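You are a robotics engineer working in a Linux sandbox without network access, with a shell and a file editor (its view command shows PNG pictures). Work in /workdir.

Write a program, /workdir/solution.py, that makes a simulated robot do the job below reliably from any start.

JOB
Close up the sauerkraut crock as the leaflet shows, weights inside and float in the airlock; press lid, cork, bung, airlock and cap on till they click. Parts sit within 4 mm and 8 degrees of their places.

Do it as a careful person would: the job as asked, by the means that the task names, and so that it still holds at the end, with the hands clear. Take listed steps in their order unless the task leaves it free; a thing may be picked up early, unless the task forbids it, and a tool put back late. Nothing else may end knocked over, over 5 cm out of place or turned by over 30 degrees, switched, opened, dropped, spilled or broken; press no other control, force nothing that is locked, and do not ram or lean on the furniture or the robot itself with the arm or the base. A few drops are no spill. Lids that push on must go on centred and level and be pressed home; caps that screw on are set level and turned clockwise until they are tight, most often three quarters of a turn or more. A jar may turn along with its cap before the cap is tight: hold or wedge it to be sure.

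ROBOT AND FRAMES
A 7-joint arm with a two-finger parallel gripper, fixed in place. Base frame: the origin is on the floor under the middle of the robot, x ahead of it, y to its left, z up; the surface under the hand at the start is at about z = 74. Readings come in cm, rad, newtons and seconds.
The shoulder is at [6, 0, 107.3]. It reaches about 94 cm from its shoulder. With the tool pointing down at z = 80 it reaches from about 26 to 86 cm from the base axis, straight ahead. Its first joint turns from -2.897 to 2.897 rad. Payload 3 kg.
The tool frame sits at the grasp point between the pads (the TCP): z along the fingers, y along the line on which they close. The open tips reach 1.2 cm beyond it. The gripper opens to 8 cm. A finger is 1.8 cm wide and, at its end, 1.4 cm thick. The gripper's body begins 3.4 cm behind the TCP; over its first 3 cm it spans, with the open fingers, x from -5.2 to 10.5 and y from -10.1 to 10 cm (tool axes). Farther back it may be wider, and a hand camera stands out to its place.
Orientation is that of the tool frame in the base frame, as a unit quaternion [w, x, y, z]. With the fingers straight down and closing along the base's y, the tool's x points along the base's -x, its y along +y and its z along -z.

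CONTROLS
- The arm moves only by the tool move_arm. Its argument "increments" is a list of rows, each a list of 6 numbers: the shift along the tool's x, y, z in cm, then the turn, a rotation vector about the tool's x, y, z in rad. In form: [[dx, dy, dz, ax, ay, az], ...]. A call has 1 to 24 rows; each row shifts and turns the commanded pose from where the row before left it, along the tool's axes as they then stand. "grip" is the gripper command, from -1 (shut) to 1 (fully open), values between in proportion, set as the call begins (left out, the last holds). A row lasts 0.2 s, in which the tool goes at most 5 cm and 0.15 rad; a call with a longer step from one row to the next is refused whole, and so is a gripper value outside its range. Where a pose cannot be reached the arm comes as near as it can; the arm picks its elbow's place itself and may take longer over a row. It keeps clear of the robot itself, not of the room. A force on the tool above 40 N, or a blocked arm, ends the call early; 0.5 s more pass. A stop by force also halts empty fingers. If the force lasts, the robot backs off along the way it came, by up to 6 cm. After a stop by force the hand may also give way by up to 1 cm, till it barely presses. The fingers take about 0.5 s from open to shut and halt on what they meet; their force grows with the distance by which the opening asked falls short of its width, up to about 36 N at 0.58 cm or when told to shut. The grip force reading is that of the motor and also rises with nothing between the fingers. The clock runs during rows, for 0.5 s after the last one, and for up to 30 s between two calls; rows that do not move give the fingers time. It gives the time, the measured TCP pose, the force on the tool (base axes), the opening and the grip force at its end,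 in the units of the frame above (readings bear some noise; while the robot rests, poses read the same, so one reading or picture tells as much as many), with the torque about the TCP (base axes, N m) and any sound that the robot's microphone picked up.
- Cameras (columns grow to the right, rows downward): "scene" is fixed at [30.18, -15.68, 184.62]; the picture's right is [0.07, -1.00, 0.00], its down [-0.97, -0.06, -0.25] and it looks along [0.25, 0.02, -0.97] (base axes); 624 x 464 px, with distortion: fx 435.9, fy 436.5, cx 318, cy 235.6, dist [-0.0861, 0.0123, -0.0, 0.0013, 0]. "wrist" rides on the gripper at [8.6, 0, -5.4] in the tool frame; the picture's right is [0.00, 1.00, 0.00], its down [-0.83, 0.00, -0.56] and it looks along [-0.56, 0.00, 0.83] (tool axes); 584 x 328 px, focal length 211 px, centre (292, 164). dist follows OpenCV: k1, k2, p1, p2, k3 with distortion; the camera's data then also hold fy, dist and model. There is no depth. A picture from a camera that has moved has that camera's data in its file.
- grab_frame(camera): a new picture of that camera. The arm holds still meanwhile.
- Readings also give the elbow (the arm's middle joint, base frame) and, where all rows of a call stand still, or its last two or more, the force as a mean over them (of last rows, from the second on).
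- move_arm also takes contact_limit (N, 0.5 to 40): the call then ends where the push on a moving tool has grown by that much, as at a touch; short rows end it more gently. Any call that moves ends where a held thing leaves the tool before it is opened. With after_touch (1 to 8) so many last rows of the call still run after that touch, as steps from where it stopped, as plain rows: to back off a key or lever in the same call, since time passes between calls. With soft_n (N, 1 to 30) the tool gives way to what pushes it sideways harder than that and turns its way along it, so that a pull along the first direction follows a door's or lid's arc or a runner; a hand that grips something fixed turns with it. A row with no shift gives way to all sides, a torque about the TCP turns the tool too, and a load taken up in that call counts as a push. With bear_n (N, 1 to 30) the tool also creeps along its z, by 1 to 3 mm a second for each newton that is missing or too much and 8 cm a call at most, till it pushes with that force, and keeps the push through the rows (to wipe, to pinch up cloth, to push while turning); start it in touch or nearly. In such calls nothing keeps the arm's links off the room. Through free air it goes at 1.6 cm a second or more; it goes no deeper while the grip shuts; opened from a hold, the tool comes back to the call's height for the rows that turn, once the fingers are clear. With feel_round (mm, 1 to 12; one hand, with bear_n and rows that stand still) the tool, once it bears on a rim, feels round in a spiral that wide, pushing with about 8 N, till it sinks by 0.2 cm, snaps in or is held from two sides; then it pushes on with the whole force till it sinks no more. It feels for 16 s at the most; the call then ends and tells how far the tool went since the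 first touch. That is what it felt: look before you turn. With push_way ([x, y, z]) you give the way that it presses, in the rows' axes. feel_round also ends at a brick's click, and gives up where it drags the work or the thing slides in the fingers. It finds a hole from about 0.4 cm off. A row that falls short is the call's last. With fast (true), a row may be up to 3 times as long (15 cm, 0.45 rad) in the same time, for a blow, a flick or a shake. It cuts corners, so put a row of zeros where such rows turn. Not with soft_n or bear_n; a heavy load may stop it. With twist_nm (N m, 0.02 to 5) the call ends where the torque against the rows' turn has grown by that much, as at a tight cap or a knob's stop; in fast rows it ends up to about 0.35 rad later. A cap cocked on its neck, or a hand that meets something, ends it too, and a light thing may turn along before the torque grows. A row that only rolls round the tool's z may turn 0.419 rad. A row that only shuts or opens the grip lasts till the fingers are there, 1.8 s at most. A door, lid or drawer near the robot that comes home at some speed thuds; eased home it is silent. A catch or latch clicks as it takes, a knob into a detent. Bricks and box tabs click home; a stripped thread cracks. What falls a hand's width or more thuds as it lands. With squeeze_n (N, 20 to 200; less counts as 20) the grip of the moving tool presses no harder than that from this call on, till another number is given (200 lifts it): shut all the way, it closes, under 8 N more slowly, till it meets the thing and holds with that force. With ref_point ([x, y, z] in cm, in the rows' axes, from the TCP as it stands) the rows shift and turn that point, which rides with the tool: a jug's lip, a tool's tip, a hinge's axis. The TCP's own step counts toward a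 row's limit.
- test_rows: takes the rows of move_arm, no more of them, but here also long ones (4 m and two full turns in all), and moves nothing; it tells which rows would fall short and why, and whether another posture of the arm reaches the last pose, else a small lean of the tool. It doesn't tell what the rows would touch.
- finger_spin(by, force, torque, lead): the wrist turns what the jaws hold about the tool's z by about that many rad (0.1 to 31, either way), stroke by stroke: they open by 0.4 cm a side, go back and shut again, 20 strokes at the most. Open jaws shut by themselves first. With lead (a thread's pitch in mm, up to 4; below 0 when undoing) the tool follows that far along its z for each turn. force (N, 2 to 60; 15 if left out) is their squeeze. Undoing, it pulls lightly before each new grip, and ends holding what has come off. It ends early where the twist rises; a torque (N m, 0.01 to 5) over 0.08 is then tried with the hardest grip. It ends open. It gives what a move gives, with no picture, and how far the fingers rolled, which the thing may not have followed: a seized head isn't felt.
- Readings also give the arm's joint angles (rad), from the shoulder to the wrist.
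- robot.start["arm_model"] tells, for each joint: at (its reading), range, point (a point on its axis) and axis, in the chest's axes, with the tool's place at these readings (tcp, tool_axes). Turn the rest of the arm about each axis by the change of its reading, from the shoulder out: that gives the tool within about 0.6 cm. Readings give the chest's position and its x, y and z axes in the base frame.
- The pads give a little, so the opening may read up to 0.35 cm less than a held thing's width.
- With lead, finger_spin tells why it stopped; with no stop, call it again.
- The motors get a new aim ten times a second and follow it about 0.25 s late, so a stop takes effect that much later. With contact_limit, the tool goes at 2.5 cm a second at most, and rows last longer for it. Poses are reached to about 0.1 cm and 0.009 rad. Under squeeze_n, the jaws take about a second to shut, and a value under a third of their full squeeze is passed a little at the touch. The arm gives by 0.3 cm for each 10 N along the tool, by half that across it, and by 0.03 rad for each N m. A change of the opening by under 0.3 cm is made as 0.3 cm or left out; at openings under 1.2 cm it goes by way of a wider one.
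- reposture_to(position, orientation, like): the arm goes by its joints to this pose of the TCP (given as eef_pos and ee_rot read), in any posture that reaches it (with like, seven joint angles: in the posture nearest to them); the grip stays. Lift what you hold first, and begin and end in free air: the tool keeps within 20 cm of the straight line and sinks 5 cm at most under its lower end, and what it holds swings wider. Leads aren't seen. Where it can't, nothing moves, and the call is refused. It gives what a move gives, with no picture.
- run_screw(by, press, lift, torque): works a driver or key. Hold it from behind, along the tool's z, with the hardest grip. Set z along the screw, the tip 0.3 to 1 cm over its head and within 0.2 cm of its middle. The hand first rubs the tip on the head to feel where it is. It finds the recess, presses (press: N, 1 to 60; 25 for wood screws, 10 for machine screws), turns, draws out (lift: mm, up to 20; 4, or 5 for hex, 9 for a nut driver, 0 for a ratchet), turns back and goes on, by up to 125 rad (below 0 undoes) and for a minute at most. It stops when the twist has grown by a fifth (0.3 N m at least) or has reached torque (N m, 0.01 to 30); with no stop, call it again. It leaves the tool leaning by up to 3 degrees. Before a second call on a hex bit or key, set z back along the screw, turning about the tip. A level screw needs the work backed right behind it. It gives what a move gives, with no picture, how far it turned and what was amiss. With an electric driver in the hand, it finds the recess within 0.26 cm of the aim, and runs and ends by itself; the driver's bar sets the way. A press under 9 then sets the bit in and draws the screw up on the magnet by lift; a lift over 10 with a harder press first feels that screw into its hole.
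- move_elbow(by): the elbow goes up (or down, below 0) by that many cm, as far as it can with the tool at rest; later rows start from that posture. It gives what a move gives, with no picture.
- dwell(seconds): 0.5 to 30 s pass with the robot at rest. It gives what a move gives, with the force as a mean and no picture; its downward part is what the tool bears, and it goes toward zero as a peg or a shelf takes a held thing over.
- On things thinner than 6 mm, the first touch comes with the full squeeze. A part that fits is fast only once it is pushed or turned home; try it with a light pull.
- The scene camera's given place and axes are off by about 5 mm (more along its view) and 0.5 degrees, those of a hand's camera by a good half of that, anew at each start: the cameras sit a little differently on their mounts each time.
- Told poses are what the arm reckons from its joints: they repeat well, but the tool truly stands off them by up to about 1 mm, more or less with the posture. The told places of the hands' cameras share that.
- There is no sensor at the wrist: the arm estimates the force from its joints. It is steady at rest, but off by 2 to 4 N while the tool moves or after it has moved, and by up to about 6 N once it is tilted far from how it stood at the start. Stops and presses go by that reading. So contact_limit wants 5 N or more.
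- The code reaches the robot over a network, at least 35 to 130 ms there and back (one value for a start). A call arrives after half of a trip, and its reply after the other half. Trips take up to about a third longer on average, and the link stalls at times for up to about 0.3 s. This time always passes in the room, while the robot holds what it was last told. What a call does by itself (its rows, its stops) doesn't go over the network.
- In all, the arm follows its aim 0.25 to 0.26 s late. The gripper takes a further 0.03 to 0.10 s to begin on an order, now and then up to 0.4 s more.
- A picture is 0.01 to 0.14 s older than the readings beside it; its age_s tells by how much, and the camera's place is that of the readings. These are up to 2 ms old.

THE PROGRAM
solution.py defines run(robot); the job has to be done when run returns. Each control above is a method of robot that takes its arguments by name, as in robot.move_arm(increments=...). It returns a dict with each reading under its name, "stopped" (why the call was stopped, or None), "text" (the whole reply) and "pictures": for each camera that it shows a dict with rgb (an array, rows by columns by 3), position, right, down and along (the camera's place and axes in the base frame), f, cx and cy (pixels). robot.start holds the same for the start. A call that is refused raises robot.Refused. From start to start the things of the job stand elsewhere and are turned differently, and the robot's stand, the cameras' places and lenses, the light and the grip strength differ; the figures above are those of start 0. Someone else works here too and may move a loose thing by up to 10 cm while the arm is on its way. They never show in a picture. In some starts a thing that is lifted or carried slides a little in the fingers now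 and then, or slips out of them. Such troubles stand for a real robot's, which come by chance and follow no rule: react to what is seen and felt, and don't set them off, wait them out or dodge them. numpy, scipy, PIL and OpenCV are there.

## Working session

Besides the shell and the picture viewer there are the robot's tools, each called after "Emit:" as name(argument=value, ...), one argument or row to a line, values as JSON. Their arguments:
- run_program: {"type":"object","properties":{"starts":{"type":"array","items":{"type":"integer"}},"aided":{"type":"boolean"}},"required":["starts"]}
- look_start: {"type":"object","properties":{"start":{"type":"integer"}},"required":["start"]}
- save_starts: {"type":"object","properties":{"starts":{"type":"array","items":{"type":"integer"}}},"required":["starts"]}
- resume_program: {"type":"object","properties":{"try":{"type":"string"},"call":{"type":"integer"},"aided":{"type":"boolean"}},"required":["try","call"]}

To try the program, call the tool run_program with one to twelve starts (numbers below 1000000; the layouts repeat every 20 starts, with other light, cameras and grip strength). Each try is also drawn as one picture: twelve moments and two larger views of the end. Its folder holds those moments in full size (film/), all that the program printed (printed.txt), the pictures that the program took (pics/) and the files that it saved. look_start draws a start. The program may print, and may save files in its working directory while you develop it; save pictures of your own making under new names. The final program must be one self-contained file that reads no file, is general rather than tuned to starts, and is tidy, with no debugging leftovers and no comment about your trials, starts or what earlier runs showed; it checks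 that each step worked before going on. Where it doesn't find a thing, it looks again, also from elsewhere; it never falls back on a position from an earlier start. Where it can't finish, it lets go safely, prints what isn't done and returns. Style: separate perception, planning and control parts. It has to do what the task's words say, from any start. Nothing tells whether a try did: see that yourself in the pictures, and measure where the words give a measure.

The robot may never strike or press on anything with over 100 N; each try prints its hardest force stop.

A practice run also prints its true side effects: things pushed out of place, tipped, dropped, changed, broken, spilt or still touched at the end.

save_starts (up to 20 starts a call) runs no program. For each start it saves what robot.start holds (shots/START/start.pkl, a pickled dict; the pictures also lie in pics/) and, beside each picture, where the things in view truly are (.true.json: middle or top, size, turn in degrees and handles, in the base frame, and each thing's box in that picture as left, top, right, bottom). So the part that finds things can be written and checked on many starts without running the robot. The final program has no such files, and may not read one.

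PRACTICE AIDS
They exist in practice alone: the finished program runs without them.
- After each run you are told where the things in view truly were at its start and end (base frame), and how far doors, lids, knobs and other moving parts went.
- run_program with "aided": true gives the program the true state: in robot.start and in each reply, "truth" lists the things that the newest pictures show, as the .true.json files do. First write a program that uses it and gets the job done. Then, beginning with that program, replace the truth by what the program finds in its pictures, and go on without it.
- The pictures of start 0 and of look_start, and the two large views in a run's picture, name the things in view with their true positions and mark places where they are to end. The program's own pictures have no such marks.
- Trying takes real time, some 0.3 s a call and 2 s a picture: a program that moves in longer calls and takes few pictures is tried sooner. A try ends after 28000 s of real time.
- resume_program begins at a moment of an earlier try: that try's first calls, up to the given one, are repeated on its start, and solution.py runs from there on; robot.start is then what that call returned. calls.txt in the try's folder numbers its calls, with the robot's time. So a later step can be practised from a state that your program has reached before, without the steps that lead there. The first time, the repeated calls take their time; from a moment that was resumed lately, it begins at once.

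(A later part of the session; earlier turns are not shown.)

```bash
cd /workdir; cat src/00_head.py src/10_shapes.py src/15_parts.py src/17_hand.py src/20_view.py
```

```text
"""Close a sauerkraut crock: plate, two weights, lid, cork, bung, airlock, float, cap.

Sections: geometry, part models, perception, planning, control, job.
Lengths are in cm, angles in rad; a pose is a 4 x 4 matrix in the base frame.
"""
import collections
import contextlib
import copy
import functools
import itertools

import cv2
import numpy as np
from scipy import ndimage
from scipy.spatial import cKDTree
from scipy.spatial.transform import Rotation

# ======================================================================================
# Geometry
# ======================================================================================

X, Y, Z = np.eye(3)
DEG = np.pi / 180
norm = np.linalg.norm


def unit(v):
    v = np.asarray(v, float)
    return v / (norm(v, axis=-1, keepdims=True) + 1e-12)


def rot(v):
    return cv2.Rodrigues(np.array(v, float))[0]


def rotvec(R):
    return Rotation.from_matrix(R).as_rotvec()


def pose(p=(0, 0, 0), R=None):
    T = np.eye(4)
    T[:3, 3] = p
    if R is not None:
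        T[:3, :3] = R
    return T


def inv(T):
    return pose(-T[:3, :3].T @ T[:3, 3], T[:3, :3].T)


def apply(T, points):
    return np.asarray(points, float) @ T[:3, :3].T + T[:3, 3]


def shifted(T, by):
    return pose(T[:3, 3] + by, T[:3, :3])


def between(A, B, share):
    """The pose that lies the given share of the way from A to B."""
    turn = rotvec(A[:3, :3].T @ B[:3, :3])
    return pose(A[:3, 3] + share * (B[:3, 3] - A[:3, 3]), A[:3, :3] @ rot(share * turn))


def apart(A, B):
    """Distance and angle between two poses."""
    return norm(A[:3, 3] - B[:3, 3]), norm(rotvec(A[:3, :3].T @ B[:3, :3]))


def heading(v):
    return float(np.arctan2(v[1], v[0]))


def level(angle):
    """The horizontal unit vector with that heading."""
    return np.array([np.cos(angle), np.sin(angle), 0.0])


def wrap(angle):
    return (angle + np.pi) % (2 * np.pi) - np.pi


def angle_between(a, b):
    return float(np.arccos(np.clip(unit(a) @ unit(b), -1, 1)))


def turn_onto(a, b):
    """The smallest rotation that takes direction a to direction b."""
    return rot(unit(np.cross(a, b)) * angle_between(a, b))


def tool_axes(yaw, pitch=0.0, roll=0.0):
    """Fingers down with the camera behind them along the heading yaw; pitch swings them forward."""
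    return rot(yaw * Z) @ rot(-pitch * Y) @ rot(roll * X) @ np.diag([-1.0, 1.0, -1.0])


def box_corners(xs, ys, zs):
    return np.array(list(itertools.product(xs, ys, zs)), float)


def displacement(change, axes, pivot):
    """The motion that shifts along the axes and turns about the pivot by six numbers."""
    R = rot(axes @ change[3:])
    return pose(pivot + axes @ change[:3] - R @ pivot, R)


def grid(*ranges):
    """Offsets from (half width, step) for x, y and z."""
    return box_corners(*(step * np.arange(-round(half / step), round(half / step) + 1) for half, step in ranges))


# ======================================================================================
# Part models
# ======================================================================================


class Section:
    """A polygon with a fast inside test; a thin skin counts as outside."""

    CELL = 0.02

    def __init__(self, polygon):
        polygon = np.asarray(polygon, float)
        self.low = polygon.min(0) - 5 * self.CELL
        cells = np.round((polygon - self.low) / self.CELL).astype(np.int32)
        grid = np.zeros(cells.max(0)[::-1] + 6, np.uint8)
        self.grid = cv2.erode(cv2.fillPoly(grid, [cells], 1), np.ones((5, 5), np.uint8)) > 0

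    def contains(self, a, b):
        i = np.clip((a - self.low[0]) / self.CELL + 0.5, 0, self.grid.shape[1] - 1).astype(int)
        j = np.clip((b - self.low[1]) / self.CELL + 0.5, 0, self.grid.shape[0] - 1).astype(int)
        return self.grid[j, i]


def line_points(a, b, step):
    """Evenly spread points between a and b, and the line's direction at each."""
    a, b = np.asarray(a, float), np.asarray(b, float)
    count = max(1, int(round(norm(b - a) / step)))
    points = a + (np.arange(count)[:, None] + 0.5) / count * (b - a)
    return points, np.tile(unit(b - a), (count, 1))


def ring_points(radius, height, step):
    angles = np.linspace(0, 2 * np.pi, max(12, int(2 * np.pi * radius / step)), endpoint=False)
    out = np.c_[np.cos(angles), np.sin(angles), 0 * angles]
    return radius * out + height * Z, np.cross(Z, out)


def joined(pairs):
    pairs = list(pairs) or [(np.zeros((0, 3)), np.zeros((0, 3)))]
    return np.vstack([p[0] for p in pairs]), np.vstack([p[1] for p in pairs])


class Lathe:
    """A solid of revolution. profile runs from the axis over the outside and back to the axis, as
    (radius, height); rims are the circles and sides the stretches that show as edges. The circle between
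    a chamfer at the foot and the side above it shows only where the chamfer is hidden."""

    def __init__(self, profile, rims, sides=(), at=(0.0, 0.0), is_chamfered=False):
        self.profile, self.rims, self.sides, self.is_chamfered = np.array(profile, float), rims, sides, is_chamfered
        self.at = np.array([at[0], at[1], 0.0])
        self.section = Section(np.vstack([self.profile, self.profile[::-1] * [-1, 1]]))

    def contains(self, p):
        return self.section.contains(np.hypot(p[..., 0] - self.at[0], p[..., 1] - self.at[1]), p[..., 2])

    def edges(self, eye, step):
        eye = eye - self.at
        found = [ring_points(r, z, step) for r, z in self.rims]
        if self.is_chamfered:
            (r0, z0), (r1, z1) = self.profile[1:3]
            points, tangents = ring_points(r1, z1, step)
            outward = points * [1, 1, 0] / r1 * (z1 - z0) - (r1 - r0) * Z
            averted = np.sum(outward * (eye - points), axis=1) < 0
            found.append((points[averted], tangents[averted]))
        for (r0, z0), (r1, z1) in self.sides:
            cosine = (r0 + (r1 - r0) * (eye[2] - z0) / (z1 - z0)) / (np.hypot(eye[0], eye[1]) + 1e-9)
            if abs(cosine) < 0.98:
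                for sign in (-1, 1):
                    out = level(heading(eye) + sign * np.arccos(cosine))
                    found.append(line_points(r0 * out + z0 * Z, r1 * out + z1 * Z, step))
        points, tangents = joined(found)
        return points + self.at, tangents

    def surface(self, step):
        places = [p for a, b in zip(self.profile, self.profile[1:]) for p in line_points(a, b, step)[0]]
        return np.vstack([ring_points(r, z, step)[0] for r, z in places + list(self.profile)]) + self.at


class Prism:
    """An upright prism. corners are the polygon's points whose upright edges are sharp."""

    def __init__(self, polygon, low, high, corners=(), foot=True):
        self.polygon, self.low, self.high = np.array(polygon, float), low, high
        self.corners, self.foot = corners, foot
        self.section = Section(self.polygon)

    def contains(self, p):
        inside = self.section.contains(p[..., 0], p[..., 1])
        return inside & (p[..., 2] > self.low - 0.01) & (p[..., 2] < self.high - 0.04)

    def border(self, height, step):
        loop = np.c_[self.polygon, np.full(len(self.polygon), height)]
        points, tangents = joined(line_points(a, b, 0.05) for a, b in zip(loop, np.roll(loop, -1, 0)))
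        every = max(1, int(step / 0.05))
        return points[every // 2::every], tangents[every // 2::every]

    def edges(self, eye, step):
        found = [self.border(self.high, step)] + ([self.border(self.low, step)] if self.foot else [])
        found += [line_points((*self.polygon[i], self.low), (*self.polygon[i], self.high), step)
                  for i in self.corners]
        return joined(found)

    def surface(self, step):
        heights = np.linspace(self.low, self.high, 2 + int((self.high - self.low) / step))
        low, high = self.polygon.min(0), self.polygon.max(0)
        top = box_corners(np.arange(low[0] + step / 2, high[0], step),
                          np.arange(low[1] + step / 2, high[1], step), [self.high])
        top = top[self.section.contains(top[:, 0], top[:, 1])]
        return np.vstack([self.border(z, step)[0] for z in heights] + [top])


class Shape:
    """A union of solids in a part's own frame: z is up when it is fitted, the origin at its foot."""

    def __init__(self, *solids, step=0.6):
        self.solids = solids
        self.points = np.vstack([s.surface(step) for s in solids])
        self.height = self.points[:, 2].max()
        self.middle = (self.points.min(0) + self.points.max(0)) / 2
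        self.reach = norm(self.points - self.middle, axis=1).max()

    def contains(self, p):
        return np.any([s.contains(p) for s in self.solids], axis=0)

    def hides(self, points, eye):
        """Which of the points lie behind this shape as seen from eye (all in the shape's frame)."""
        way = unit(eye - points)
        nearest = np.sum((self.middle - points) * way, axis=1)
        chord = self.reach ** 2 - np.sum((points + nearest[:, None] * way - self.middle) ** 2, axis=1)
        first, last = (np.maximum(nearest + side * np.sqrt(np.maximum(chord, 0)), 0) for side in (-1, 1))
        hidden = last > first
        steps = first[hidden, None] + (last - first)[hidden, None] * np.linspace(0.08, 1, 48) ** 2
        hidden[hidden] = self.contains(points[hidden, None] + steps[..., None] * way[hidden, None]).any(axis=1)
        return hidden

    def edges(self, eye, step):
        points, tangents = joined(s.edges(eye, step) for s in self.solids)
        seen = ~self.hides(points, eye)
        return points[seen], tangents[seen]


def rectangle(x0, x1, y0, y1):
    return [(x0, y0), (x1, y0), (x1, y1), (x0, y1)]


def half_disc(radius, notch, gap):
    """The outline of a weight: the part of a ring with y above gap."""
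    arcs = [np.linspace(np.arcsin(gap / r), np.pi - np.arcsin(gap / r), n) for r, n in ((radius, 40), (notch, 10))]
    return [radius * level(a)[:2] for a in arcs[0]] + [notch * level(a)[:2] for a in arcs[1][::-1]]


def plug(foot, top, height, bore=0.0):
    """A tapered plug, narrow end down."""
    profile = [(bore, 0), (foot, 0), (top, height), (bore, height)]
    rims = [(foot, 0), (top, height)] + ([(bore, height)] if bore else [])
    return Lathe(profile, rims, [((foot, 0), (top, height))])


def collar(radius, bore, low, high, floor, at=(0.0, 0.0)):
    profile = [(0, floor - 0.2), (radius, floor - 0.2), (radius, high), (bore, high), (bore, floor), (0, floor)]
    return Lathe(profile, [(radius, high), (bore, high)], [((radius, low), (radius, high))], at)

CORK_HOLE = (4.9, 0.0)

SHAPES = {
    "crock": Shape(Lathe([(0, 0), (7.2, 0), (7.35, 12), (6.4, 12), (6.4, 6.5), (0, 6.5)],
                         rims=[(7.2, 0), (7.35, 12), (6.4, 12), (6.4, 6.5)], sides=[((7.2, 0), (7.35, 12))])),
    "plate": Shape(Lathe([(0, 0), (6.1, 0), (6.1, 0.6), (0.9, 0.6), (0.9, 4.2), (0, 4.2)],
                         rims=[(6.1, 0), (6.1, 0.6), (0.9, 4.2)], sides=[((0.9, 0.6), (0.9, 4.2))])),
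    "weight": Shape(Prism(half_disc(6.0, 1.2, 0.25), 0, 1.6, corners=(0, 39, 40, 49)),
                    Prism(rectangle(-0.6, 0.6, 1.7, 4.9), 1.6, 3.2, corners=range(4), foot=False)),
    "lid": Shape(Lathe([(0, 0), (6.3, 0), (6.3, 0.8), (7.6, 0.8), (7.6, 1.6), (0, 1.6)],
                       rims=[(7.6, 0.8), (7.6, 1.6)]),
                 collar(2.2, 1.22, 1.6, 3.6, 1.6), collar(1.4, 0.89, 1.6, 2.8, 1.6, CORK_HOLE)),
    "cork": Shape(Lathe([(0, 0), (0.72, 0), (0.86, 0.25), (1.0, 2.68), (0, 2.68)],
                        rims=[(0.72, 0), (1.0, 2.68)], sides=[((0.86, 0.25), (1.03, 2.55))], is_chamfered=True)),
    "bung": Shape(plug(1.1, 1.3, 2.9, bore=0.5)),
    "airlock": Shape(Lathe([(0, 0), (0.45, 0), (0.45, 2.8), (1.8, 3.05), (1.8, 8), (1.55, 8), (1.55, 4), (0, 4)],
                           rims=[(0.45, 0), (1.8, 3.05), (1.8, 8)],
                           sides=[((0.45, 0), (0.45, 2.8)), ((1.8, 3.05), (1.8, 8))])),
    "float": Shape(plug(1.1, 1.1, 3.0)),
    "cap": Shape(plug(2.15, 2.15, 1.3)),
    "stand": Shape(Prism(rectangle(-3.5, 3.5, -3.5, 3.5), 0, 2.6, corners=range(4))),
    "camera": Shape(Lathe([(0, -8), (8, -8), (8, 8), (0, 8)], rims=[]), step=2.0),
    "leaflet": Shape(Prism([(-9.65, 0), (9.65, 0), (5.45, 26.5)], -21, 21, corners=(0, 2)), step=1.0),
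}

# The cups that are open at the foot: their inner and outer radius, and the least shade inside the open end.
MOUTHS = {"cap": (1.87, 2.15, 0.1), "float": (0.78, 1.1, 0.33)}

# Each part's colour against the table's: brightness, red over green, green over blue (logarithms).
TINTS = {"crock": (0.2, -0.33, -0.08), "plate": (0.67, -0.33, -0.29), "weight": (-0.45, 0.1, -0.05),
         "lid": (0.5, -0.19, -0.08), "cork": (0.2, -0.05, 0.01), "bung": (-0.4, 0.67, -0.04),
         "airlock": (0.35, -0.38, -0.3), "float": (0.72, -0.33, -0.29), "cap": (-0.15, 0.97, -0.24),
         "stand": (-0.45, 0.03, -0.12)}


def lying(kind, slope, height):
    """A round part on its side, its top toward x and its middle at that height over the origin."""
    R = rot((np.pi / 2 - slope) * Y)
    return pose(height * Z - R @ SHAPES[kind].middle, R)


def standing(kind):
    return pose(-SHAPES[kind].middle * [1, 1, 0])


def on_head(kind):
    return pose(SHAPES[kind].height * Z, rot(np.pi * Y))


# The ways in which each kind can rest on a table at height 0, the usual one first.
LYING = {"cork": lying("cork", 5 * DEG, 0.93), "bung": lying("bung", 4 * DEG, 1.2), "float": lying("float", 0, 1.1),
         "airlock": lying("airlock", 0, 1.8), "cap": lying("cap", 0, 2.15)}
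RESTS = {kind: [standing(kind)] for kind in SHAPES}
RESTS["leaflet"] = [pose(R=rot(np.pi / 2 * X))]
RESTS.update({kind: [LYING[kind], standing(kind), on_head(kind)] for kind in ("cork", "airlock")})
RESTS.update({kind: [standing(kind), LYING[kind], on_head(kind)] for kind in ("bung", "float", "cap")})
ROUND = {"crock", "plate", "cork", "bung", "airlock", "float", "cap"}


class Thing:
    """A part of some kind at a pose."""

    def __init__(self, kind, at, shape=None):
        self.kind, self.shape, self.pose = kind, shape or SHAPES[kind], at
        self.middle = apply(at, self.shape.middle)

    def moved(self, motion):
        return Thing(self.kind, motion @ self.pose, self.shape)

    def turned(self, angle, axis=Z):
        return self.moved(displacement(np.r_[0, 0, 0, angle * axis], np.eye(3), self.middle))

    def end_for_end(self):
        return self.turned(np.pi, Z if self.lies else X)

    @property
    def points(self):
        return apply(self.pose, self.shape.points)

    def samples(self, count):
        return apply(self.pose, self.shape.points[::max(1, len(self.shape.points) // count)])

    @property
    def lies(self):
        return abs(self.pose[2, 2]) < 0.5

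    @property
    def is_upturned(self):
        return self.pose[2, 2] <= -0.5

    @property
    def has_heading(self):
        return self.kind not in ROUND or self.lies

    def at_rest(self, height):
        """The thing as it would most nearly rest on a surface at that height."""
        rest = min(RESTS[self.kind], key=lambda each: abs(each[2, 2] - self.pose[2, 2]))
        way = 2 if abs(rest[2, 2]) < 0.5 else 0
        turn = rot((heading(self.pose[:3, way]) - heading(rest[:3, way])) * Z)
        return Thing(self.kind, pose((*self.middle[:2], height), turn) @ rest)

    def hides(self, points, eye):
        back = inv(self.pose)
        return self.shape.hides(apply(back, points), apply(back, eye))

    def edges(self, eye, step):
        points, tangents = self.shape.edges(apply(inv(self.pose), eye), step)
        return apply(self.pose, points), tangents @ self.pose[:3, :3].T


class Assembly:
    """Things that act as one shape. Only the firm ones lend it their edges."""

    def __init__(self, firm, loose):
        self.firm, self.members = firm, firm + loose
        self.points = np.vstack([member.points for member in self.members])
        self.middle, self.height = firm[-1].middle * Z, self.points[:, 2].max()
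        self.reach = max(member.shape.reach for member in firm)

    def hides(self, points, eye):
        return np.any([member.hides(points, eye) for member in self.members], axis=0)

    def edges(self, eye, step):
        points, tangents = joined(member.edges(eye, step) for member in self.firm)
        seen = ~self.hides(points, eye)
        return points[seen], tangents[seen]


# The leaflet's steps in their order, with each part's place in the crock's frame.
SEATS = {"plate": pose(6.4 * Z), "first weight": pose(6.9 * Z), "second weight": pose(6.9 * Z, rot(np.pi * Z)),
         "lid": pose(11.2 * Z), "cork": pose((*CORK_HOLE, 13.05)), "bung": pose(13.35 * Z),
         "airlock": pose(14.5 * Z), "float": pose(18.6 * Z), "cap": pose(21.65 * Z)}
# The height of the rim that each kind has to pass; the float falls the rest of its way from the airlock's.
RIMS = {"plate": 12.0, "weight": 12.0, "lid": 12.0, "cork": 14.0, "bung": 14.8, "airlock": 16.25, "float": 22.5,
        "cap": 22.5}
FALLS = {"float": 2.1}
CLICKS = {"lid", "cork", "bung", "airlock", "cap"}
SMALL = {"cork", "bung", "airlock", "float", "cap"}
SETS_HEADING = {"first weight", "lid"}


def kind_of(name):
    return name.split()[-1]


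def entry_depth(name):
    """How far a part's foot goes down past its rim before it is let go."""
    return RIMS[kind_of(name)] - SEATS[name][2, 3] - FALLS.get(name, 0.0)


def crock_with(names, at):
    """The crock at that pose with the named parts fitted."""
    parts = {name: Thing(kind_of(name), SEATS[name]) for name in names}
    crock = Thing("crock", np.eye(4))
    if "lid" in parts:
        return Thing("closed crock", at, Assembly([parts[name] for name in names if name in CLICKS], [crock]))
    if list(parts)[-1] == "first weight":
        return Thing("half-weighted crock", at, Assembly([parts["first weight"], crock], [parts["plate"]]))
    return Thing("crock", at, Assembly([crock], list(parts.values())))


FINGER_BOXES = 6
FINGERTIP_EDGE = np.array([0.9, 0.0, 1.2])  # the lowest one when the fingers swing forward

# The arm as balls: how far along the link, how far to its side, and the radius.
FOREARM = np.array([(-37, 0, 7), (-30, 0, 6.2), (-23, 0, 6), (-17, 3.5, 5.2), (-11, 7, 4.8), (-5.5, 8, 4.8),
                    (0, 8, 5.2), (0, 3.5, 5.1), (0, -1, 5.0)])
WRIST = np.array([(-22, 0, 5), (-17, 0, 5), (-13, 6, 4), (-13, -6, 4)])
BALL_RADII = np.r_[FOREARM[:, 2], WRIST[:, 2]]


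@functools.lru_cache(maxsize=64)
def hand_boxes(opening):
    """The hand as boxes in the tool frame: (low corner, high corner), fingers first."""
    half = opening / 2
    finger = [((-0.9, half, -0.9), (0.9, half + 1.45, 1.28)),
              ((-1.0, half + 0.7, -2.2), (1.0, half + 2.1, -0.9)),
              ((-1.1, half + 0.2, -3.4), (1.1, half + 2.7, -2.2))]
    other = [((a[0], -b[1], a[2]), (b[0], -a[1], b[2])) for a, b in finger]
    body = [((-2.1, -10.1, -6.0), (2.1, 10.1, -3.4)), ((-2.6, -10.4, -15.5), (2.6, 10.4, -6.0)),
            ((-3.2, -6.0, -10.3), (3.2, 6.0, -5.0)), ((-4.4, -4.4, -15.5), (4.4, 4.4, -10.3)),
            ((-5.3, -2.0, -10.3), (0.0, 2.0, -4.6))]
    camera = [((7.0, -1.9, -8.8), (9.8, 1.9, -4.9)), ((2.0, -1.9, -9.8), (11.0, 1.9, -6.3))]
    return np.array(finger + other + body + camera)


@functools.lru_cache(maxsize=64)
def hand_corners(opening):
    return np.array([box_corners(*box.T) for box in hand_boxes(opening)])


# Sharp edges of a finger that the hand's camera sees, with y counted from the pad's face.
FINGER_EDGES = np.array([[(0.87, 0.2, 0.957), (0.87, 0.8, 0.957)], [(0.87, 1.08, 0.98), (0.87, 1.3, 0.98)],
                         [(0.896, 0.927, 0.8), (0.896, 0.935, -0.4)], [(0.886, 1.434, 0.8), (0.886, 1.443, -0.4)],
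                         [(0.65, 0.798, -0.6), (-0.65, 0.793, -0.6)], [(-0.87, 0.2, -0.555), (-0.87, 0.7, -0.555)],
                         [(0.963, 1.634, -0.771), (0.963, 2.46, -2.052)]])


def finger_edges(opening):
    return joined(line_points(*((ends + opening / 2 * Y) * [1, side, 1]), 0.1)
                  for ends in FINGER_EDGES for side in (1, -1))

# ======================================================================================
# Perception: pictures and edge fits
# ======================================================================================

OPPONENTS = np.array([[1 / 3, 1.3, 0], [1 / 3, -1.3, 0.9], [1 / 3, 0, -0.9]], np.float32)
BLACK_LEVEL = 15.0
FAINTEST_EDGE = 0.02


def sample(image, pixels):
    """The image's values at pixels (any shape ending in 2), interpolated."""
    flat = pixels.reshape(-1, 2).astype(np.float32)
    padded = np.resize(flat, (len(flat) // 512 + 1, 512, 2))
    values = cv2.remap(image, padded, None, cv2.INTER_LINEAR, borderMode=cv2.BORDER_REPLICATE)
    return values.reshape(-1, *image.shape[2:])[:len(flat)].reshape(pixels.shape[:-1] + image.shape[2:])


class Camera:
    """The hand's camera: its lens, and its pose in the tool frame."""

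    def __init__(self, picture, tool):
        self.focal, self.centre = picture["f"], np.array([picture["cx"], picture["cy"]]) - 0.5
        self.size = np.array(picture["rgb"].shape[1::-1])
        axes = Rotation.from_matrix(np.array([picture[axis] for axis in ("right", "down", "along")]).T)
        self.mount = inv(tool) @ pose(picture["position"], axes.as_matrix())


class Sight:
    """What the camera can see with the hand at some pose and opening."""

    def __init__(self, camera, tool, opening):
        self.camera, self.tool, self.opening = camera, tool, opening

    @property
    def pose(self):
        return self.tool @ self.camera.mount

    @property
    def eye(self):
        return self.pose[:3, 3]

    def pixel_size(self, point):
        return norm(point - self.eye) / self.camera.focal

    def project(self, points):
        local = apply(inv(self.pose), points)
        return self.camera.focal * local[..., :2] / np.maximum(local[..., 2:], 0.1) + self.camera.centre

    def frames(self, pixels):
        return np.all((pixels > 3) & (pixels < self.camera.size - 4), axis=-1)

    def shows(self, points, others):
        """Which points lie in the picture, behind neither a finger nor one of the other things."""
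        eye = self.camera.mount[:3, 3]
        way = apply(inv(self.tool), points) - eye
        shown = self.frames(self.project(points))
        for box in hand_boxes(self.opening)[:FINGER_BOXES]:
            ends = (box + [[-0.1], [0.1]] - eye) / (way[..., None, :] + 1e-9)
            enter, leave = ends.min(axis=-2).max(axis=-1), ends.max(axis=-2).min(axis=-1)
            shown &= (enter > leave) | (enter > 1) | (leave < 0)
        for other in others:
            shown[shown] = ~other.hides(points[shown], self.eye)
        return shown

    def share_shown(self, thing, others):
        return self.shows(thing.samples(60), others).mean()


class View(Sight):
    """A picture, with the pose and the opening of the hand that took it."""

    def __init__(self, camera, tool, opening, rgb):
        super().__init__(camera, tool, opening)
        self.rgb = cv2.GaussianBlur(np.asarray(rgb, np.float32), (0, 0), 0.7) + BLACK_LEVEL
        self.colour = np.log(self.rgb) @ OPPONENTS
        self.grain = self.edge_directions()

    def edge_directions(self):
        """For each pixel the edge's normal as cosine and sine of twice its angle, times its strength."""
        smooth = cv2.GaussianBlur(self.colour, (0, 0), 0.6)
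        dx, dy = (cv2.Sobel(smooth, -1, *order, scale=1 / 8) for order in ((1, 0), (0, 1)))
        xx, yy, xy = (dx * dx).sum(2), (dy * dy).sum(2), (dx * dy).sum(2)
        return np.dstack([xx - yy, 2 * xy]) / (xx + yy + 0.04 ** 2)[..., None]

    def past_fingers(self):
        """A mask of the pixels that no finger covers."""
        mask = np.ones(self.rgb.shape[:2], np.float32)
        for box in hand_boxes(self.opening)[:FINGER_BOXES]:
            corners = self.project(apply(self.tool, box_corners(*(box + [[-0.15], [0.15]]).T)))
            cv2.fillConvexPoly(mask, cv2.convexHull(np.round(corners).astype(np.int32)), 0)
        return mask

    def normals(self, points, tangents):
        """Pixels of edge points, and the edge's normal in the picture at each."""
        pixels = self.project(points)
        along = unit(self.project(points + 0.01 * tangents) - pixels)
        return pixels, np.stack([-along[:, 1], along[:, 0]], axis=1)

    def agreement(self, points, tangents, offsets):
        """For each offset, how well the shifted edge points lie along edges of the picture, summed."""
        nx, ny = self.normals(points, tangents)[1].T
        found = sample(self.grain, self.project(points + offsets[:, None]))
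        return found[..., 0] @ (nx * nx - ny * ny) + found[..., 1] @ (2 * nx * ny)

    def nearest_edges(self, pixels, normals, reach):
        """How far along each normal the likeliest edge lies, and its contrast."""
        steps = np.arange(-reach - 1, reach + 1.01, 0.5)
        line = pixels[:, None] + steps[:, None] * normals[:, None]
        beside = normals[:, None, ::-1] * [1, -1]
        profile = sum(sample(self.rgb, line + side * beside) for side in (-1, 0, 1))
        change = (profile[:, 2:] - profile[:, :-2]) / profile.mean(axis=1, keepdims=True)
        slope, steps = norm(change @ OPPONENTS, axis=2), steps[2:-2]
        before, here, after = slope[:, :-2], slope[:, 1:-1], slope[:, 2:]
        peaks = here * ((here >= after) & (here > before))
        best = np.arange(len(peaks)), (np.sqrt(peaks) * np.exp(-(steps / reach) ** 2)).argmax(axis=1)
        fine = (before - after)[best] / ((before + after - 2 * here)[best] - 1e-9)
        return steps[best[1]] + np.clip(fine / 4, -0.25, 0.25), peaks[best]

    def edge_terms(self, points, tangents, reach, axes, pivot):
        """For edge points: the way to the edges seen, its weight, and how a shift along the axes, a turn
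        about the pivot and a swelling would move the points toward them."""
        pixels, normals = self.normals(points, tangents)
        gaps, contrast = self.nearest_edges(pixels, normals, reach)
        local = apply(inv(self.pose), points)
        pull = np.c_[normals, -np.sum(normals * local[:, :2], axis=1) / local[:, 2]] / local[:, 2:]
        pull = self.camera.focal * pull @ self.pose[:3, :3].T
        weights = np.clip(contrast / FAINTEST_EDGE - 0.7, 0, 3) / 3
        swelling = np.sum(pull * (points - pivot), axis=1)
        return gaps, weights, np.c_[pull @ axes, np.cross(points - pivot, pull) @ axes, swelling]


def robust_step(terms, tolerance, spread, so_far, size_doubt=0.0):
    """The change of six pose numbers that closes the gaps, against their prior spread. The thing may
    look larger or smaller than its model by about the share size_doubt."""
    gaps, weights, slopes = (np.concatenate(part) for part in zip(*terms))
    slopes, step = slopes * np.r_[spread, size_doubt], np.zeros(7)
    strayed = np.r_[so_far / np.maximum(spread, 1e-9), 0]
    for _ in range(6):
        trust = weights / (1 + ((gaps - slopes @ step) / tolerance) ** 2)
        step = np.linalg.solve((slopes.T * trust) @ slopes + np.eye(7), (slopes.T * trust) @ gaps - strayed)
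    return step[:6] * spread


def calibrate(camera, views):
    """Corrects the camera's place on the hand by where the views show the fingers."""
    edges = [(apply(v.tool, p), t @ v.tool[:3, :3].T) for v in views for p, t in [finger_edges(v.opening)]]
    offsets = grid((1.2, 0.1), (0.9, 0.1), (1.2, 0.1))
    fits = sum(v.agreement(p[::2], t[::2], offsets @ v.tool[:3, :3].T) for v, (p, t) in zip(views[:3], edges))
    told, change = camera.mount, np.r_[offsets[fits.argmax()], 0, 0, 0]
    spread = np.array([0.4, 0.4, 0.4, 0.005, 0.005, 0.005])
    for reach in (4, 3, 2, 2, 0):
        camera.mount = inv(displacement(change, np.eye(3), np.zeros(3))) @ told
        if reach:
            terms = [v.edge_terms(p, t, reach, v.tool[:3, :3], v.tool[:3, 3]) for v, (p, t) in zip(views, edges)]
            change += robust_step(terms, reach / 3, spread, change)
```

```bash
cd /workdir; cat src/25_fit.py src/30_find.py src/35_scene.py
```

```text
# How far a pose may be off: shifts along and turns about three axes.
ON_TABLE = np.array([2.0, 2.0, 0.0, 0.0, 0.0, 0.5])
UNMOVED = np.array([0.15, 0.15, 0.05, 0.0, 0.0, 0.01])
IN_HAND = np.array([0.08, 0.04, 0.12, 0.004, 0.015, 0.008])
BY_THE_HEAD = np.array([0.08, 0.06, 0.12, 0.013, 0.003, 0.033])  # the jaws don't straighten the tapered cork
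ON_SEAT = np.array([0.3, 0.3, 0.1, 0.02, 0.02, 0.1])
# Bevels make small parts look larger or smaller than their models, by about this share.
SIZE_DOUBT = {"weight": 0.02, "cork": 0.06, "bung": 0.04, "float": 0.04, "cap": 0.03, "airlock": 0.02}


def seen_edges(thing, view, others, spacing=2.5):
    """Points, about spacing pixels apart, on those edges of the thing that the view can show."""
    points, tangents = thing.edges(view.eye, spacing * view.pixel_size(thing.middle))
    shown = view.shows(points, others)
    return points[shown], tangents[shown]


def clearest(thing, views, others, most):
    """The views that show most of the thing, nearest first."""
    shares = np.array([view.share_shown(thing, others) for view in views])
    merit = shares ** 2 / np.array([view.pixel_size(thing.middle) for view in views])
    return [views[i] for i in np.argsort(-merit)[:most] if shares[i] > 0.3]


def scan(thing, views, others, shift, turn, axes=np.eye(3)):
    """The thing where its edges fit best, shifted along the first two axes by up to shift and turned
    about the third by up to turn."""
    step = 1.6 * min(view.pixel_size(thing.middle) for view in views)
    offsets = grid((shift, step), (shift, step), (0, 1)) @ axes.T
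    best, best_fit = thing, -1.0
    for angle in grid((turn, min(0.2, 3 * step / thing.shape.reach)), (0, 1), (0, 1))[:, 0]:
        turned = thing.turned(angle, axes[:, 2])
        edges = [seen_edges(turned, view, others, 3.5) for view in views]
        fits = sum((v.agreement(p, t, offsets) for v, (p, t) in zip(views, edges) if len(p)), np.zeros(len(offsets)))
        fits /= sum(len(p) for p, _ in edges) + 10
        if fits.max() > best_fit:
            best, best_fit = turned.moved(pose(offsets[fits.argmax()])), fits.max()
    return best


def refine(thing, views, others, spread=ON_TABLE, axes=np.eye(3), prior=None, reaches=(3, 2, 2)):
    """The thing drawn onto the edges in the views; spread is how far it may lie from prior."""
    prior = prior or thing
    for reach in reaches:
        edges = [(view, *seen_edges(thing, view, others)) for view in views]
        terms = [view.edge_terms(p, t, reach, axes, thing.middle) for view, p, t in edges if len(p)]
        if terms:
            turn = rotvec(thing.pose[:3, :3] @ prior.pose[:3, :3].T)
            so_far = np.r_[(thing.middle - prior.middle) @ axes, turn @ axes] * (spread > 0)
            step = robust_step(terms, reach / 3, spread, so_far, SIZE_DOUBT.get(thing.kind, 0.002))
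            thing = thing.moved(displacement(step, axes, thing.middle))
    return thing


def support(thing, views, others):
    """How well the views bear out the thing's edges, from about 0 to 1."""
    edges = [seen_edges(thing, view, others) for view in views]
    total = sum(v.agreement(p, t, np.zeros((1, 3)))[0] for v, (p, t) in zip(views, edges) if len(p))
    return total / (sum(len(p) for p, _ in edges) + 10)


def likelier(kept, moved, views, others):
    """The moved thing if the views clearly favour it, else the kept one."""
    count = sum(len(seen_edges(kept, view, others)[0]) for view in views)
    margin = 0.05 + 4 / (count + 10)
    return moved if support(moved, views, others) > support(kept, views, others) + margin else kept


def own_support(thing, view, others, crock):
    """The support from those of a thing's edges that don't run along the crock's."""
    points, tangents = seen_edges(thing, view, others)
    own = cKDTree(view.project(seen_edges(crock, view, [], 1.5)[0])).query(view.project(points))[0] > 2.5
    return view.agreement(points[own], tangents[own], np.zeros((1, 3)))[0] / (own.sum() + 10) if own.any() else 0.0


def stands_out(thing, view, others, crock):
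    """Whether a loose part is really in the crock. The float is known by its plain top, which hides the
    airlock's pipe."""
    if thing.kind != "float":
        return own_support(thing, view, others, crock) > 0.38
    top = np.vstack([ring_points(radius, thing.shape.height, 0.15)[0] for radius in (0.1, 0.3, 0.5, 0.7)])
    hues = sample(view.colour, view.project(apply(thing.pose, top)))[:, 1:]
    return np.percentile(norm(hues - np.median(hues, axis=0), axis=1), 95) < 0.06


def mouth_shade(thing, view, others, height):
    """How much darker a cup's end face at that height is inside its wall than on it; None if it isn't seen."""
    bore, radius, _ = MOUTHS[thing.kind]
    centre, outward = apply(thing.pose, height * Z), thing.pose[:3, 2] * (1 if height else -1)
    wall, inside = (apply(thing.pose, ring_points(r, height, r / 5)[0]) for r in ((bore + radius) / 2, bore - 0.25))
    shown = view.shows(wall, others)
    if unit(view.eye - centre) @ outward < 0.35 or view.pixel_size(centre) > 0.16 or shown.mean() < 0.7:
        return None
    wall, inside = (np.log(sample(view.rgb, view.project(ring[shown]))[:, 0]) for ring in (wall, inside))
    return np.percentile(wall - inside, 70)


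def right_way_round(thing, views, others):
    """A cup as it is or end for end, as the newest view of one of its ends has it."""
    for view, height in itertools.product(reversed(views), (0.0, thing.shape.height)):
        shade = mouth_shade(thing, view, others, height)
        if shade is not None:
            return thing if (shade > MOUTHS[thing.kind][2]) == (height == 0) else thing.end_for_end()
    return thing


def match(thing, views, others, shift, turn):
    """A thing that rests about there, fitted to the views, and its support. Small parts are tried both
    ways round."""
    found = refine(scan(thing, views, others, shift, turn * thing.has_heading), views, others)
    if thing.kind in MOUTHS:
        found = right_way_round(found, views, others)
    elif thing.kind in SMALL and thing.lies:
        other = refine(scan(found.end_for_end(), views, others, 0.3, 0.3), views, others)
        found = max(found, other, key=lambda each: support(each, views, others))
    elif thing.kind in SMALL:
        other = refine(scan(thing.end_for_end(), views, others, shift, 0), views, others)
        found = likelier(found, other, views, others)
    return found, support(found, views, others)

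# ======================================================================================
# Perception: finding things on the table
# ======================================================================================

TABLE = 74.0
TABLE_SPREAD = np.array([0.15, 0.035, 0.05])

# The least support at which a thing counts as seen; weights and cork are faint against wood.
FAIR_SUPPORT = {"crock": 0.38, "half-weighted crock": 0.38, "closed crock": 0.38, "lid": 0.45, "plate": 0.45,
                "stand": 0.35, "weight": 0.27, "airlock": 0.38, "cap": 0.42, "bung": 0.45, "float": 0.45, "cork": 0.3}


def table_hue(views):
    """The commonest strong hue in the views."""
    hues = np.vstack([view.colour[::4, ::4, 1:].reshape(-1, 2) for view in views])
    counts, *borders = np.histogram2d(*hues.T, bins=100, range=[(-1, 1)] * 2, weights=np.sum(hues ** 2, axis=1))
    peak = np.unravel_index(ndimage.gaussian_filter(counts, 1.0).argmax(), counts.shape)
    rough = np.array([border[i] + 0.01 for border, i in zip(borders, peak)])
    return np.median(hues[norm(hues - rough, axis=1) < 0.08], axis=0)


def table_colour(view, hue):
    """The table's colour in one view."""
    colours = view.colour[::4, ::4].reshape(-1, 3)
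    alike = norm(colours[:, 1:] - hue, axis=1) < 0.06
    return np.r_[np.median(colours[alike if alike.any() else slice(None), 0]), hue]


def outline(thing, view):
    """The thing's convex outline in a view, in pixels."""
    points = thing.points
    ahead = apply(inv(view.pose), points)[:, 2] > 2
    return cv2.convexHull(np.round(view.project(points[ahead])).astype(np.int32)) if ahead.any() else None


class TopView:
    """A part of the table from above, put together from views."""

    CELL = 0.4

    def __init__(self, views, hue, middle, half_width):
        self.views, self.hue = views, hue
        steps = np.arange(-half_width, half_width, self.CELL)
        self.cells = box_corners(middle[0] + steps, middle[1] + steps, [TABLE]).reshape(len(steps), -1, 3)

    def layers(self, height, others):
        """For each view the colours against the table's at that height over the cells, and their weight."""
        points = self.cells + height * Z
        for view in self.views:
            free = view.past_fingers.copy()
            for hull in (outline(other, view) for other in others):
                if hull is not None:
                    cv2.polylines(cv2.fillConvexPoly(free, hull, 0), [hull], True, 0, 3)
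            pixels = view.project(points)
            weight = sample(free, pixels) * view.frames(pixels) / np.sum((points - view.eye) ** 2, axis=2) ** 2
            yield sample(view.colour, pixels) - table_colour(view, self.hue), weight

    def bare(self):
        """The cells at which some view shows the table's own colour."""
        shown = [(weight > 0) & (norm(colour[..., 1:] / TABLE_SPREAD[1:], axis=2) < 2.5)
                 for colour, weight in self.layers(0, [])]
        return ndimage.binary_opening(ndimage.binary_closing(np.any(shown, axis=0)), iterations=2)

    def blobs(self, thing, others, allowed, by_tint):
        """Places where a patch of the thing's size stands out, by the thing's tint or by any colour."""
        points = thing.points
        height = (0.85 if thing.kind == "crock" else 0.5) * (points[:, 2].max() - TABLE)
        tint = np.array(TINTS[thing.kind]) / TABLE_SPREAD
        total, weights = 0, 1e-15
        for colour, weight in self.layers(height, others):
            if by_tint:
                share = (colour / TABLE_SPREAD) @ tint / (tint @ tint)
                share = np.clip(np.minimum(share, 3 - share), -0.5, 1.2)
            else:
                share = np.minimum(norm(colour / TABLE_SPREAD, axis=2) / 4, 1)
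            total, weights = total + weight * share, weights + weight
        seen = (weights > 1e-12).astype(float)
        radius = np.sqrt(cv2.contourArea(hull_of(points)) / np.pi) / self.CELL
        inner, outer = (ndimage.gaussian_filter(total / weights, share * radius)
                        / (ndimage.gaussian_filter(seen, share * radius) + 0.1) for share in (0.55, 1.3))
        contrast = (inner - outer) * seen
        peaks = (contrast == ndimage.maximum_filter(contrast, int(2 * radius) | 1)) & (contrast > 0.04) & allowed
        return self.cells[peaks][np.argsort(-contrast[peaks])[:5]]


def hull_of(cells):
    return cv2.convexHull(cells[:, :2].astype(np.float32))[:, 0]


def depth_within(hull, points):
    """How far points lie inside a convex polygon (below 0 outside)."""
    along = unit(np.roll(hull, -1, axis=0) - hull)
    inward = along[:, ::-1] * [-1, 1]
    return (points[..., :2] @ inward.T - np.sum(hull * inward, axis=1)).min(axis=-1)


def find_table(top):
    """The outline of the largest stretch of bare table."""
    labels, count = ndimage.label(top.bare())
    if not count:
        return None
    cells = top.cells[labels == np.bincount(labels[labels > 0]).argmax()]
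    return cv2.approxPolyDP(hull_of(cells), 1.0, True)[:, 0]


def find_leaflet(top, shoulder):
    """The leaflet, by its straight foot with bare table ahead of it and beside it; or None."""
    bare, best_fit, best = top.bare().astype(np.float32), 0.6, None
    steps = np.arange(-64, 65) * top.CELL
    places = box_corners(steps, steps, [0]).reshape(len(steps), -1, 3)
    for yaw in np.arange(-np.pi, np.pi, 3 * DEG):
        deep, wide = places @ level(yaw), np.abs(places @ level(yaw + np.pi / 2))
        paper = (deep > 0) & (deep < 3) & (wide < 21)
        ahead, beside = (deep < 0) & (deep > -2) & (wide < 21), (np.abs(deep - 1) < 2) & (np.abs(wide - 22) < 1)
        kernel = 0.6 * ahead / ahead.sum() + 0.4 * beside / beside.sum() - paper / paper.sum()
        fits = cv2.filter2D(bare, -1, kernel, borderType=cv2.BORDER_CONSTANT)
        fits *= unit(top.cells - shoulder) @ level(yaw) > 0.4
        if fits.max() > best_fit:
            foot = top.cells.reshape(-1, 3)[fits.argmax()]
            best_fit, best = fits.max(), pose(foot + 9.65 * level(yaw), rot(yaw * Z)) @ RESTS["leaflet"][0]
    return None if best is None else refine(Thing("leaflet", best), top.views, [], reaches=(5, 3))


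def tint_fine(thing, views, others, hue):
    """What is taken off a thing's support where no view shows it in the colour of its kind. Glare can
    hide the colour of the large glazed parts, so their fine is small."""
    errors, wanted = [np.inf], np.array(TINTS[thing.kind])
    for view in views:
        points = thing.samples(150)
        local = apply(inv(thing.pose), points)
        in_mouth = (local[:, 2] < 0.01) & (norm(local[:, :2], axis=1) < MOUTHS.get(thing.kind, (0,))[0])
        points = points[view.shows(points, others + [thing]) & ~in_mouth]
        if len(points):
            pixels = view.project(0.85 * points + 0.15 * thing.middle)
            tint = np.median(sample(view.colour, pixels), axis=0) - table_colour(view, hue)
            errors.append(norm((tint - wanted) / (TABLE_SPREAD * [1.5, 1, 1] + 0.2 * np.abs(wanted))))
    return min(0.15 * max(min(errors) - 1.5, 0), 0.1 if thing.shape.reach > 5 else 1)


def candidates(kind, top, others, allowed):
    """Matches for a thing of that kind, the likeliest first, each with its support."""
    for by_tint, rest in itertools.product((True, False), RESTS[kind][:2]):
        for place in top.blobs(Thing(kind, pose(TABLE * Z) @ rest), others, allowed, by_tint):
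            thing = Thing(kind, pose(place) @ rest)
            views = clearest(thing, top.views, others, 3)
            if views:
                thing, fit = match(thing, views, others, 0.8 + 0.2 * thing.shape.reach, np.pi)
                yield thing, fit - tint_fine(thing, views, others, top.hue)


def find(kind, top, others, allowed):
    """The best match for a thing of that kind in the top view, or None."""
    best, best_fit = None, FAIR_SUPPORT[kind]
    for thing, fit in candidates(kind, top, others, allowed):
        if fit > best_fit:
            best, best_fit = thing, fit
        if fit > FAIR_SUPPORT[kind] + 0.15:
            break
    return best


SEARCH_ORDER = ["crock", "lid", "plate", "stand", "first weight", "second weight", "airlock", "cap", "bung", "float",
                "cork"]
SHIFT_ALLOWED, TURN_ALLOWED = 0.33, 6.5 * DEG  # a little less than the job allows


class Scene:
    """What is known of the table, of the things on it and of the part in the hand."""

    def __init__(self, shoulder):
        self.shoulder = shoulder
        self.things, self.fitted, self.mirages = {}, [], []
        self.table = self.hue = self.load = None

    def others(self, *names):
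        return [thing for name, thing in self.things.items() if name not in names]

    def in_the_way(self, name, tool):
        """Whatever may hide the named thing from a hand at that pose."""
        return self.others(name) + ([self.load.moved(tool)] if self.load else [])

    def seat(self, name, spin=0.0):
        return self.things["crock"].pose @ SEATS[name] @ pose(R=rot(spin * Z))

    def nearest_seat(self, name):
        """A part's place, turned as the part is wherever that is free."""
        spin = heading((inv(self.seat(name)) @ self.things[name].pose)[:3, 0])
        return self.seat(name, 0.0 if name == "second weight" else spin)

    def is_placed(self, name, height, leeway=1):
        """Whether a part is within leeway times the tolerances of its place, and within that height of it."""
        if name not in self.things:
            return False
        offset = inv(self.nearest_seat(name)) @ self.things[name].pose
        middle = SHAPES[kind_of(name)].middle
        shift = apply(offset, middle) - middle
        return (norm(shift[:2]) < leeway * SHIFT_ALLOWED and abs(shift[2]) < height
                and norm(rotvec(offset[:3, :3])) < leeway * TURN_ALLOWED)

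    def note_fitted(self, name):
        """Counts a part as one with the crock from now on."""
        crock = self.things["crock"].pose
        if name in SETS_HEADING and name in self.things:
            crock = self.nearest_seat(name) @ inv(SEATS[name])
            crock = shifted(crock, (self.things[name].pose[:3, 3] - crock[:3, 3]) * [1, 1, 0] * (name == "lid"))
        self.fitted = self.fitted + [name]
        self.things.pop(name, None)
        self.things["crock"] = crock_with(self.fitted, crock)

    def foreseen(self, name):
        """The scene as it will be when that part's turn comes."""
        later = copy.copy(self)
        later.things = dict(self.things)
        for earlier in list(SEATS)[len(self.fitted):list(SEATS).index(name)]:
            later.things.pop(earlier, None)
            later.note_fitted(earlier)
        return later

    def whole_table(self, views):
        return TopView(views, self.hue, self.shoulder + (35, 15, 0), 85)

    def map_table(self, views):
        """Takes the table's colour and outline from the views."""
        self.hue = table_hue(views)
        table = find_table(self.whole_table(views))
        self.table = table if self.table is None else hull_of(np.vstack([self.table, table]))

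    def search(self, names, views, around=None):
        """Looks in the views for the named things, all over the table or round a place."""
        top = self.whole_table(views) if around is None else TopView(views, self.hue, around, 24)
        if around is None and "leaflet" not in self.things:
            leaflet = find_leaflet(top, self.shoulder)
            if leaflet:
                self.things["leaflet"] = leaflet
        for name in sorted(names, key=SEARCH_ORDER.index):
            allowed = (depth_within(self.table, top.cells) > 1) & (norm(top.cells - self.shoulder, axis=2) < 108)
            for other in self.others(name, "scene camera"):
                allowed &= depth_within(hull_of(other.points), top.cells) < 0
            for mirage in self.mirages:
                if mirage.kind == kind_of(name):
                    allowed &= norm((top.cells - mirage.middle)[..., :2], axis=2) > 2
            thing = find(kind_of(name), top, self.others(name), allowed)
            if thing:
                self.things[name] = thing

    def locate(self, name, views, shift=1.0):
        """Corrects a thing's pose by the views, if they show it within shift of there."""
        known, others = self.things[name], self.in_the_way(name, views[-1].tool)
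        thing, fit = match(known, views, others, shift, min(0.9 / known.shape.reach, 0.35))
        if name == "crock":
            thing = likelier(refine(known, views, others, UNMOVED), thing, views, others)
        else:
            fit -= tint_fine(thing, views, others, self.hue)
        if min(fit, support(thing, views[-1:], others) + 0.1) < FAIR_SUPPORT[thing.kind]:
            return False
        self.things[name] = thing
        return True

    def trace_crock(self, views):
        """Finds the crock, with whatever is on it, where it may have been pushed to."""
        crock, others = self.things["crock"], self.in_the_way("crock", views[-1].tool)
        self.things["crock"] = scan(scan(crock, views, others, 12, 0), views, others, 0.5, np.pi * crock.has_heading)
        if not self.locate("crock", views):
            self.things["crock"] = crock
        return self.things["crock"] is not crock

    def follow_load(self, view):
        """Corrects the pose of the part in the hand, which may have slid out along its axis or, if it is held
        from the side, across it; tells whether the view shows it so. No slide is sought along the line of
        sight, since none would show."""
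        thing, axes, others = self.load.moved(view.tool), view.tool[:3, :3], self.others()
        along = thing.pose[:3, 2]
        out = along if abs(axes[:, 2] @ along) > 0.66 else unit(axes[:, 2] - along * (axes[:, 2] @ along))
        slid = scan(thing, [view], others, 0.9, 0, np.c_[out, 0 * X, Z])
        spread = BY_THE_HEAD if thing.kind == "cork" else IN_HAND
        kept, slid = (refine(each, [view], others, spread, axes) for each in (thing, slid))
        thing = max(kept, likelier(kept, slid, [view], others),
                    key=lambda each: own_support(each, view, others, self.things["crock"]))
        self.load = thing.moved(inv(view.tool))
        return support(thing, [view], others) > 0.1

    def locate_on_seat(self, name, views):
        """Corrects the pose of a part that was let go in its place, if the views show it there."""
        known, others = self.things[name], self.others(name)
        sunk = known.moved(pose((self.seat(name)[2, 3] - known.pose[2, 3]) * Z))
        thing = refine(known, views, others, ON_SEAT)
        for guess in (known, sunk):
            found = refine(scan(guess, views, others, 0.6, 0.15 * known.has_heading), views, others, ON_SEAT)
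            thing = likelier(thing, found, views, others)
        if support(thing, views, others) < 0.8 * FAIR_SUPPORT[thing.kind]:
            return False
        self.things[name] = thing
        return True
```

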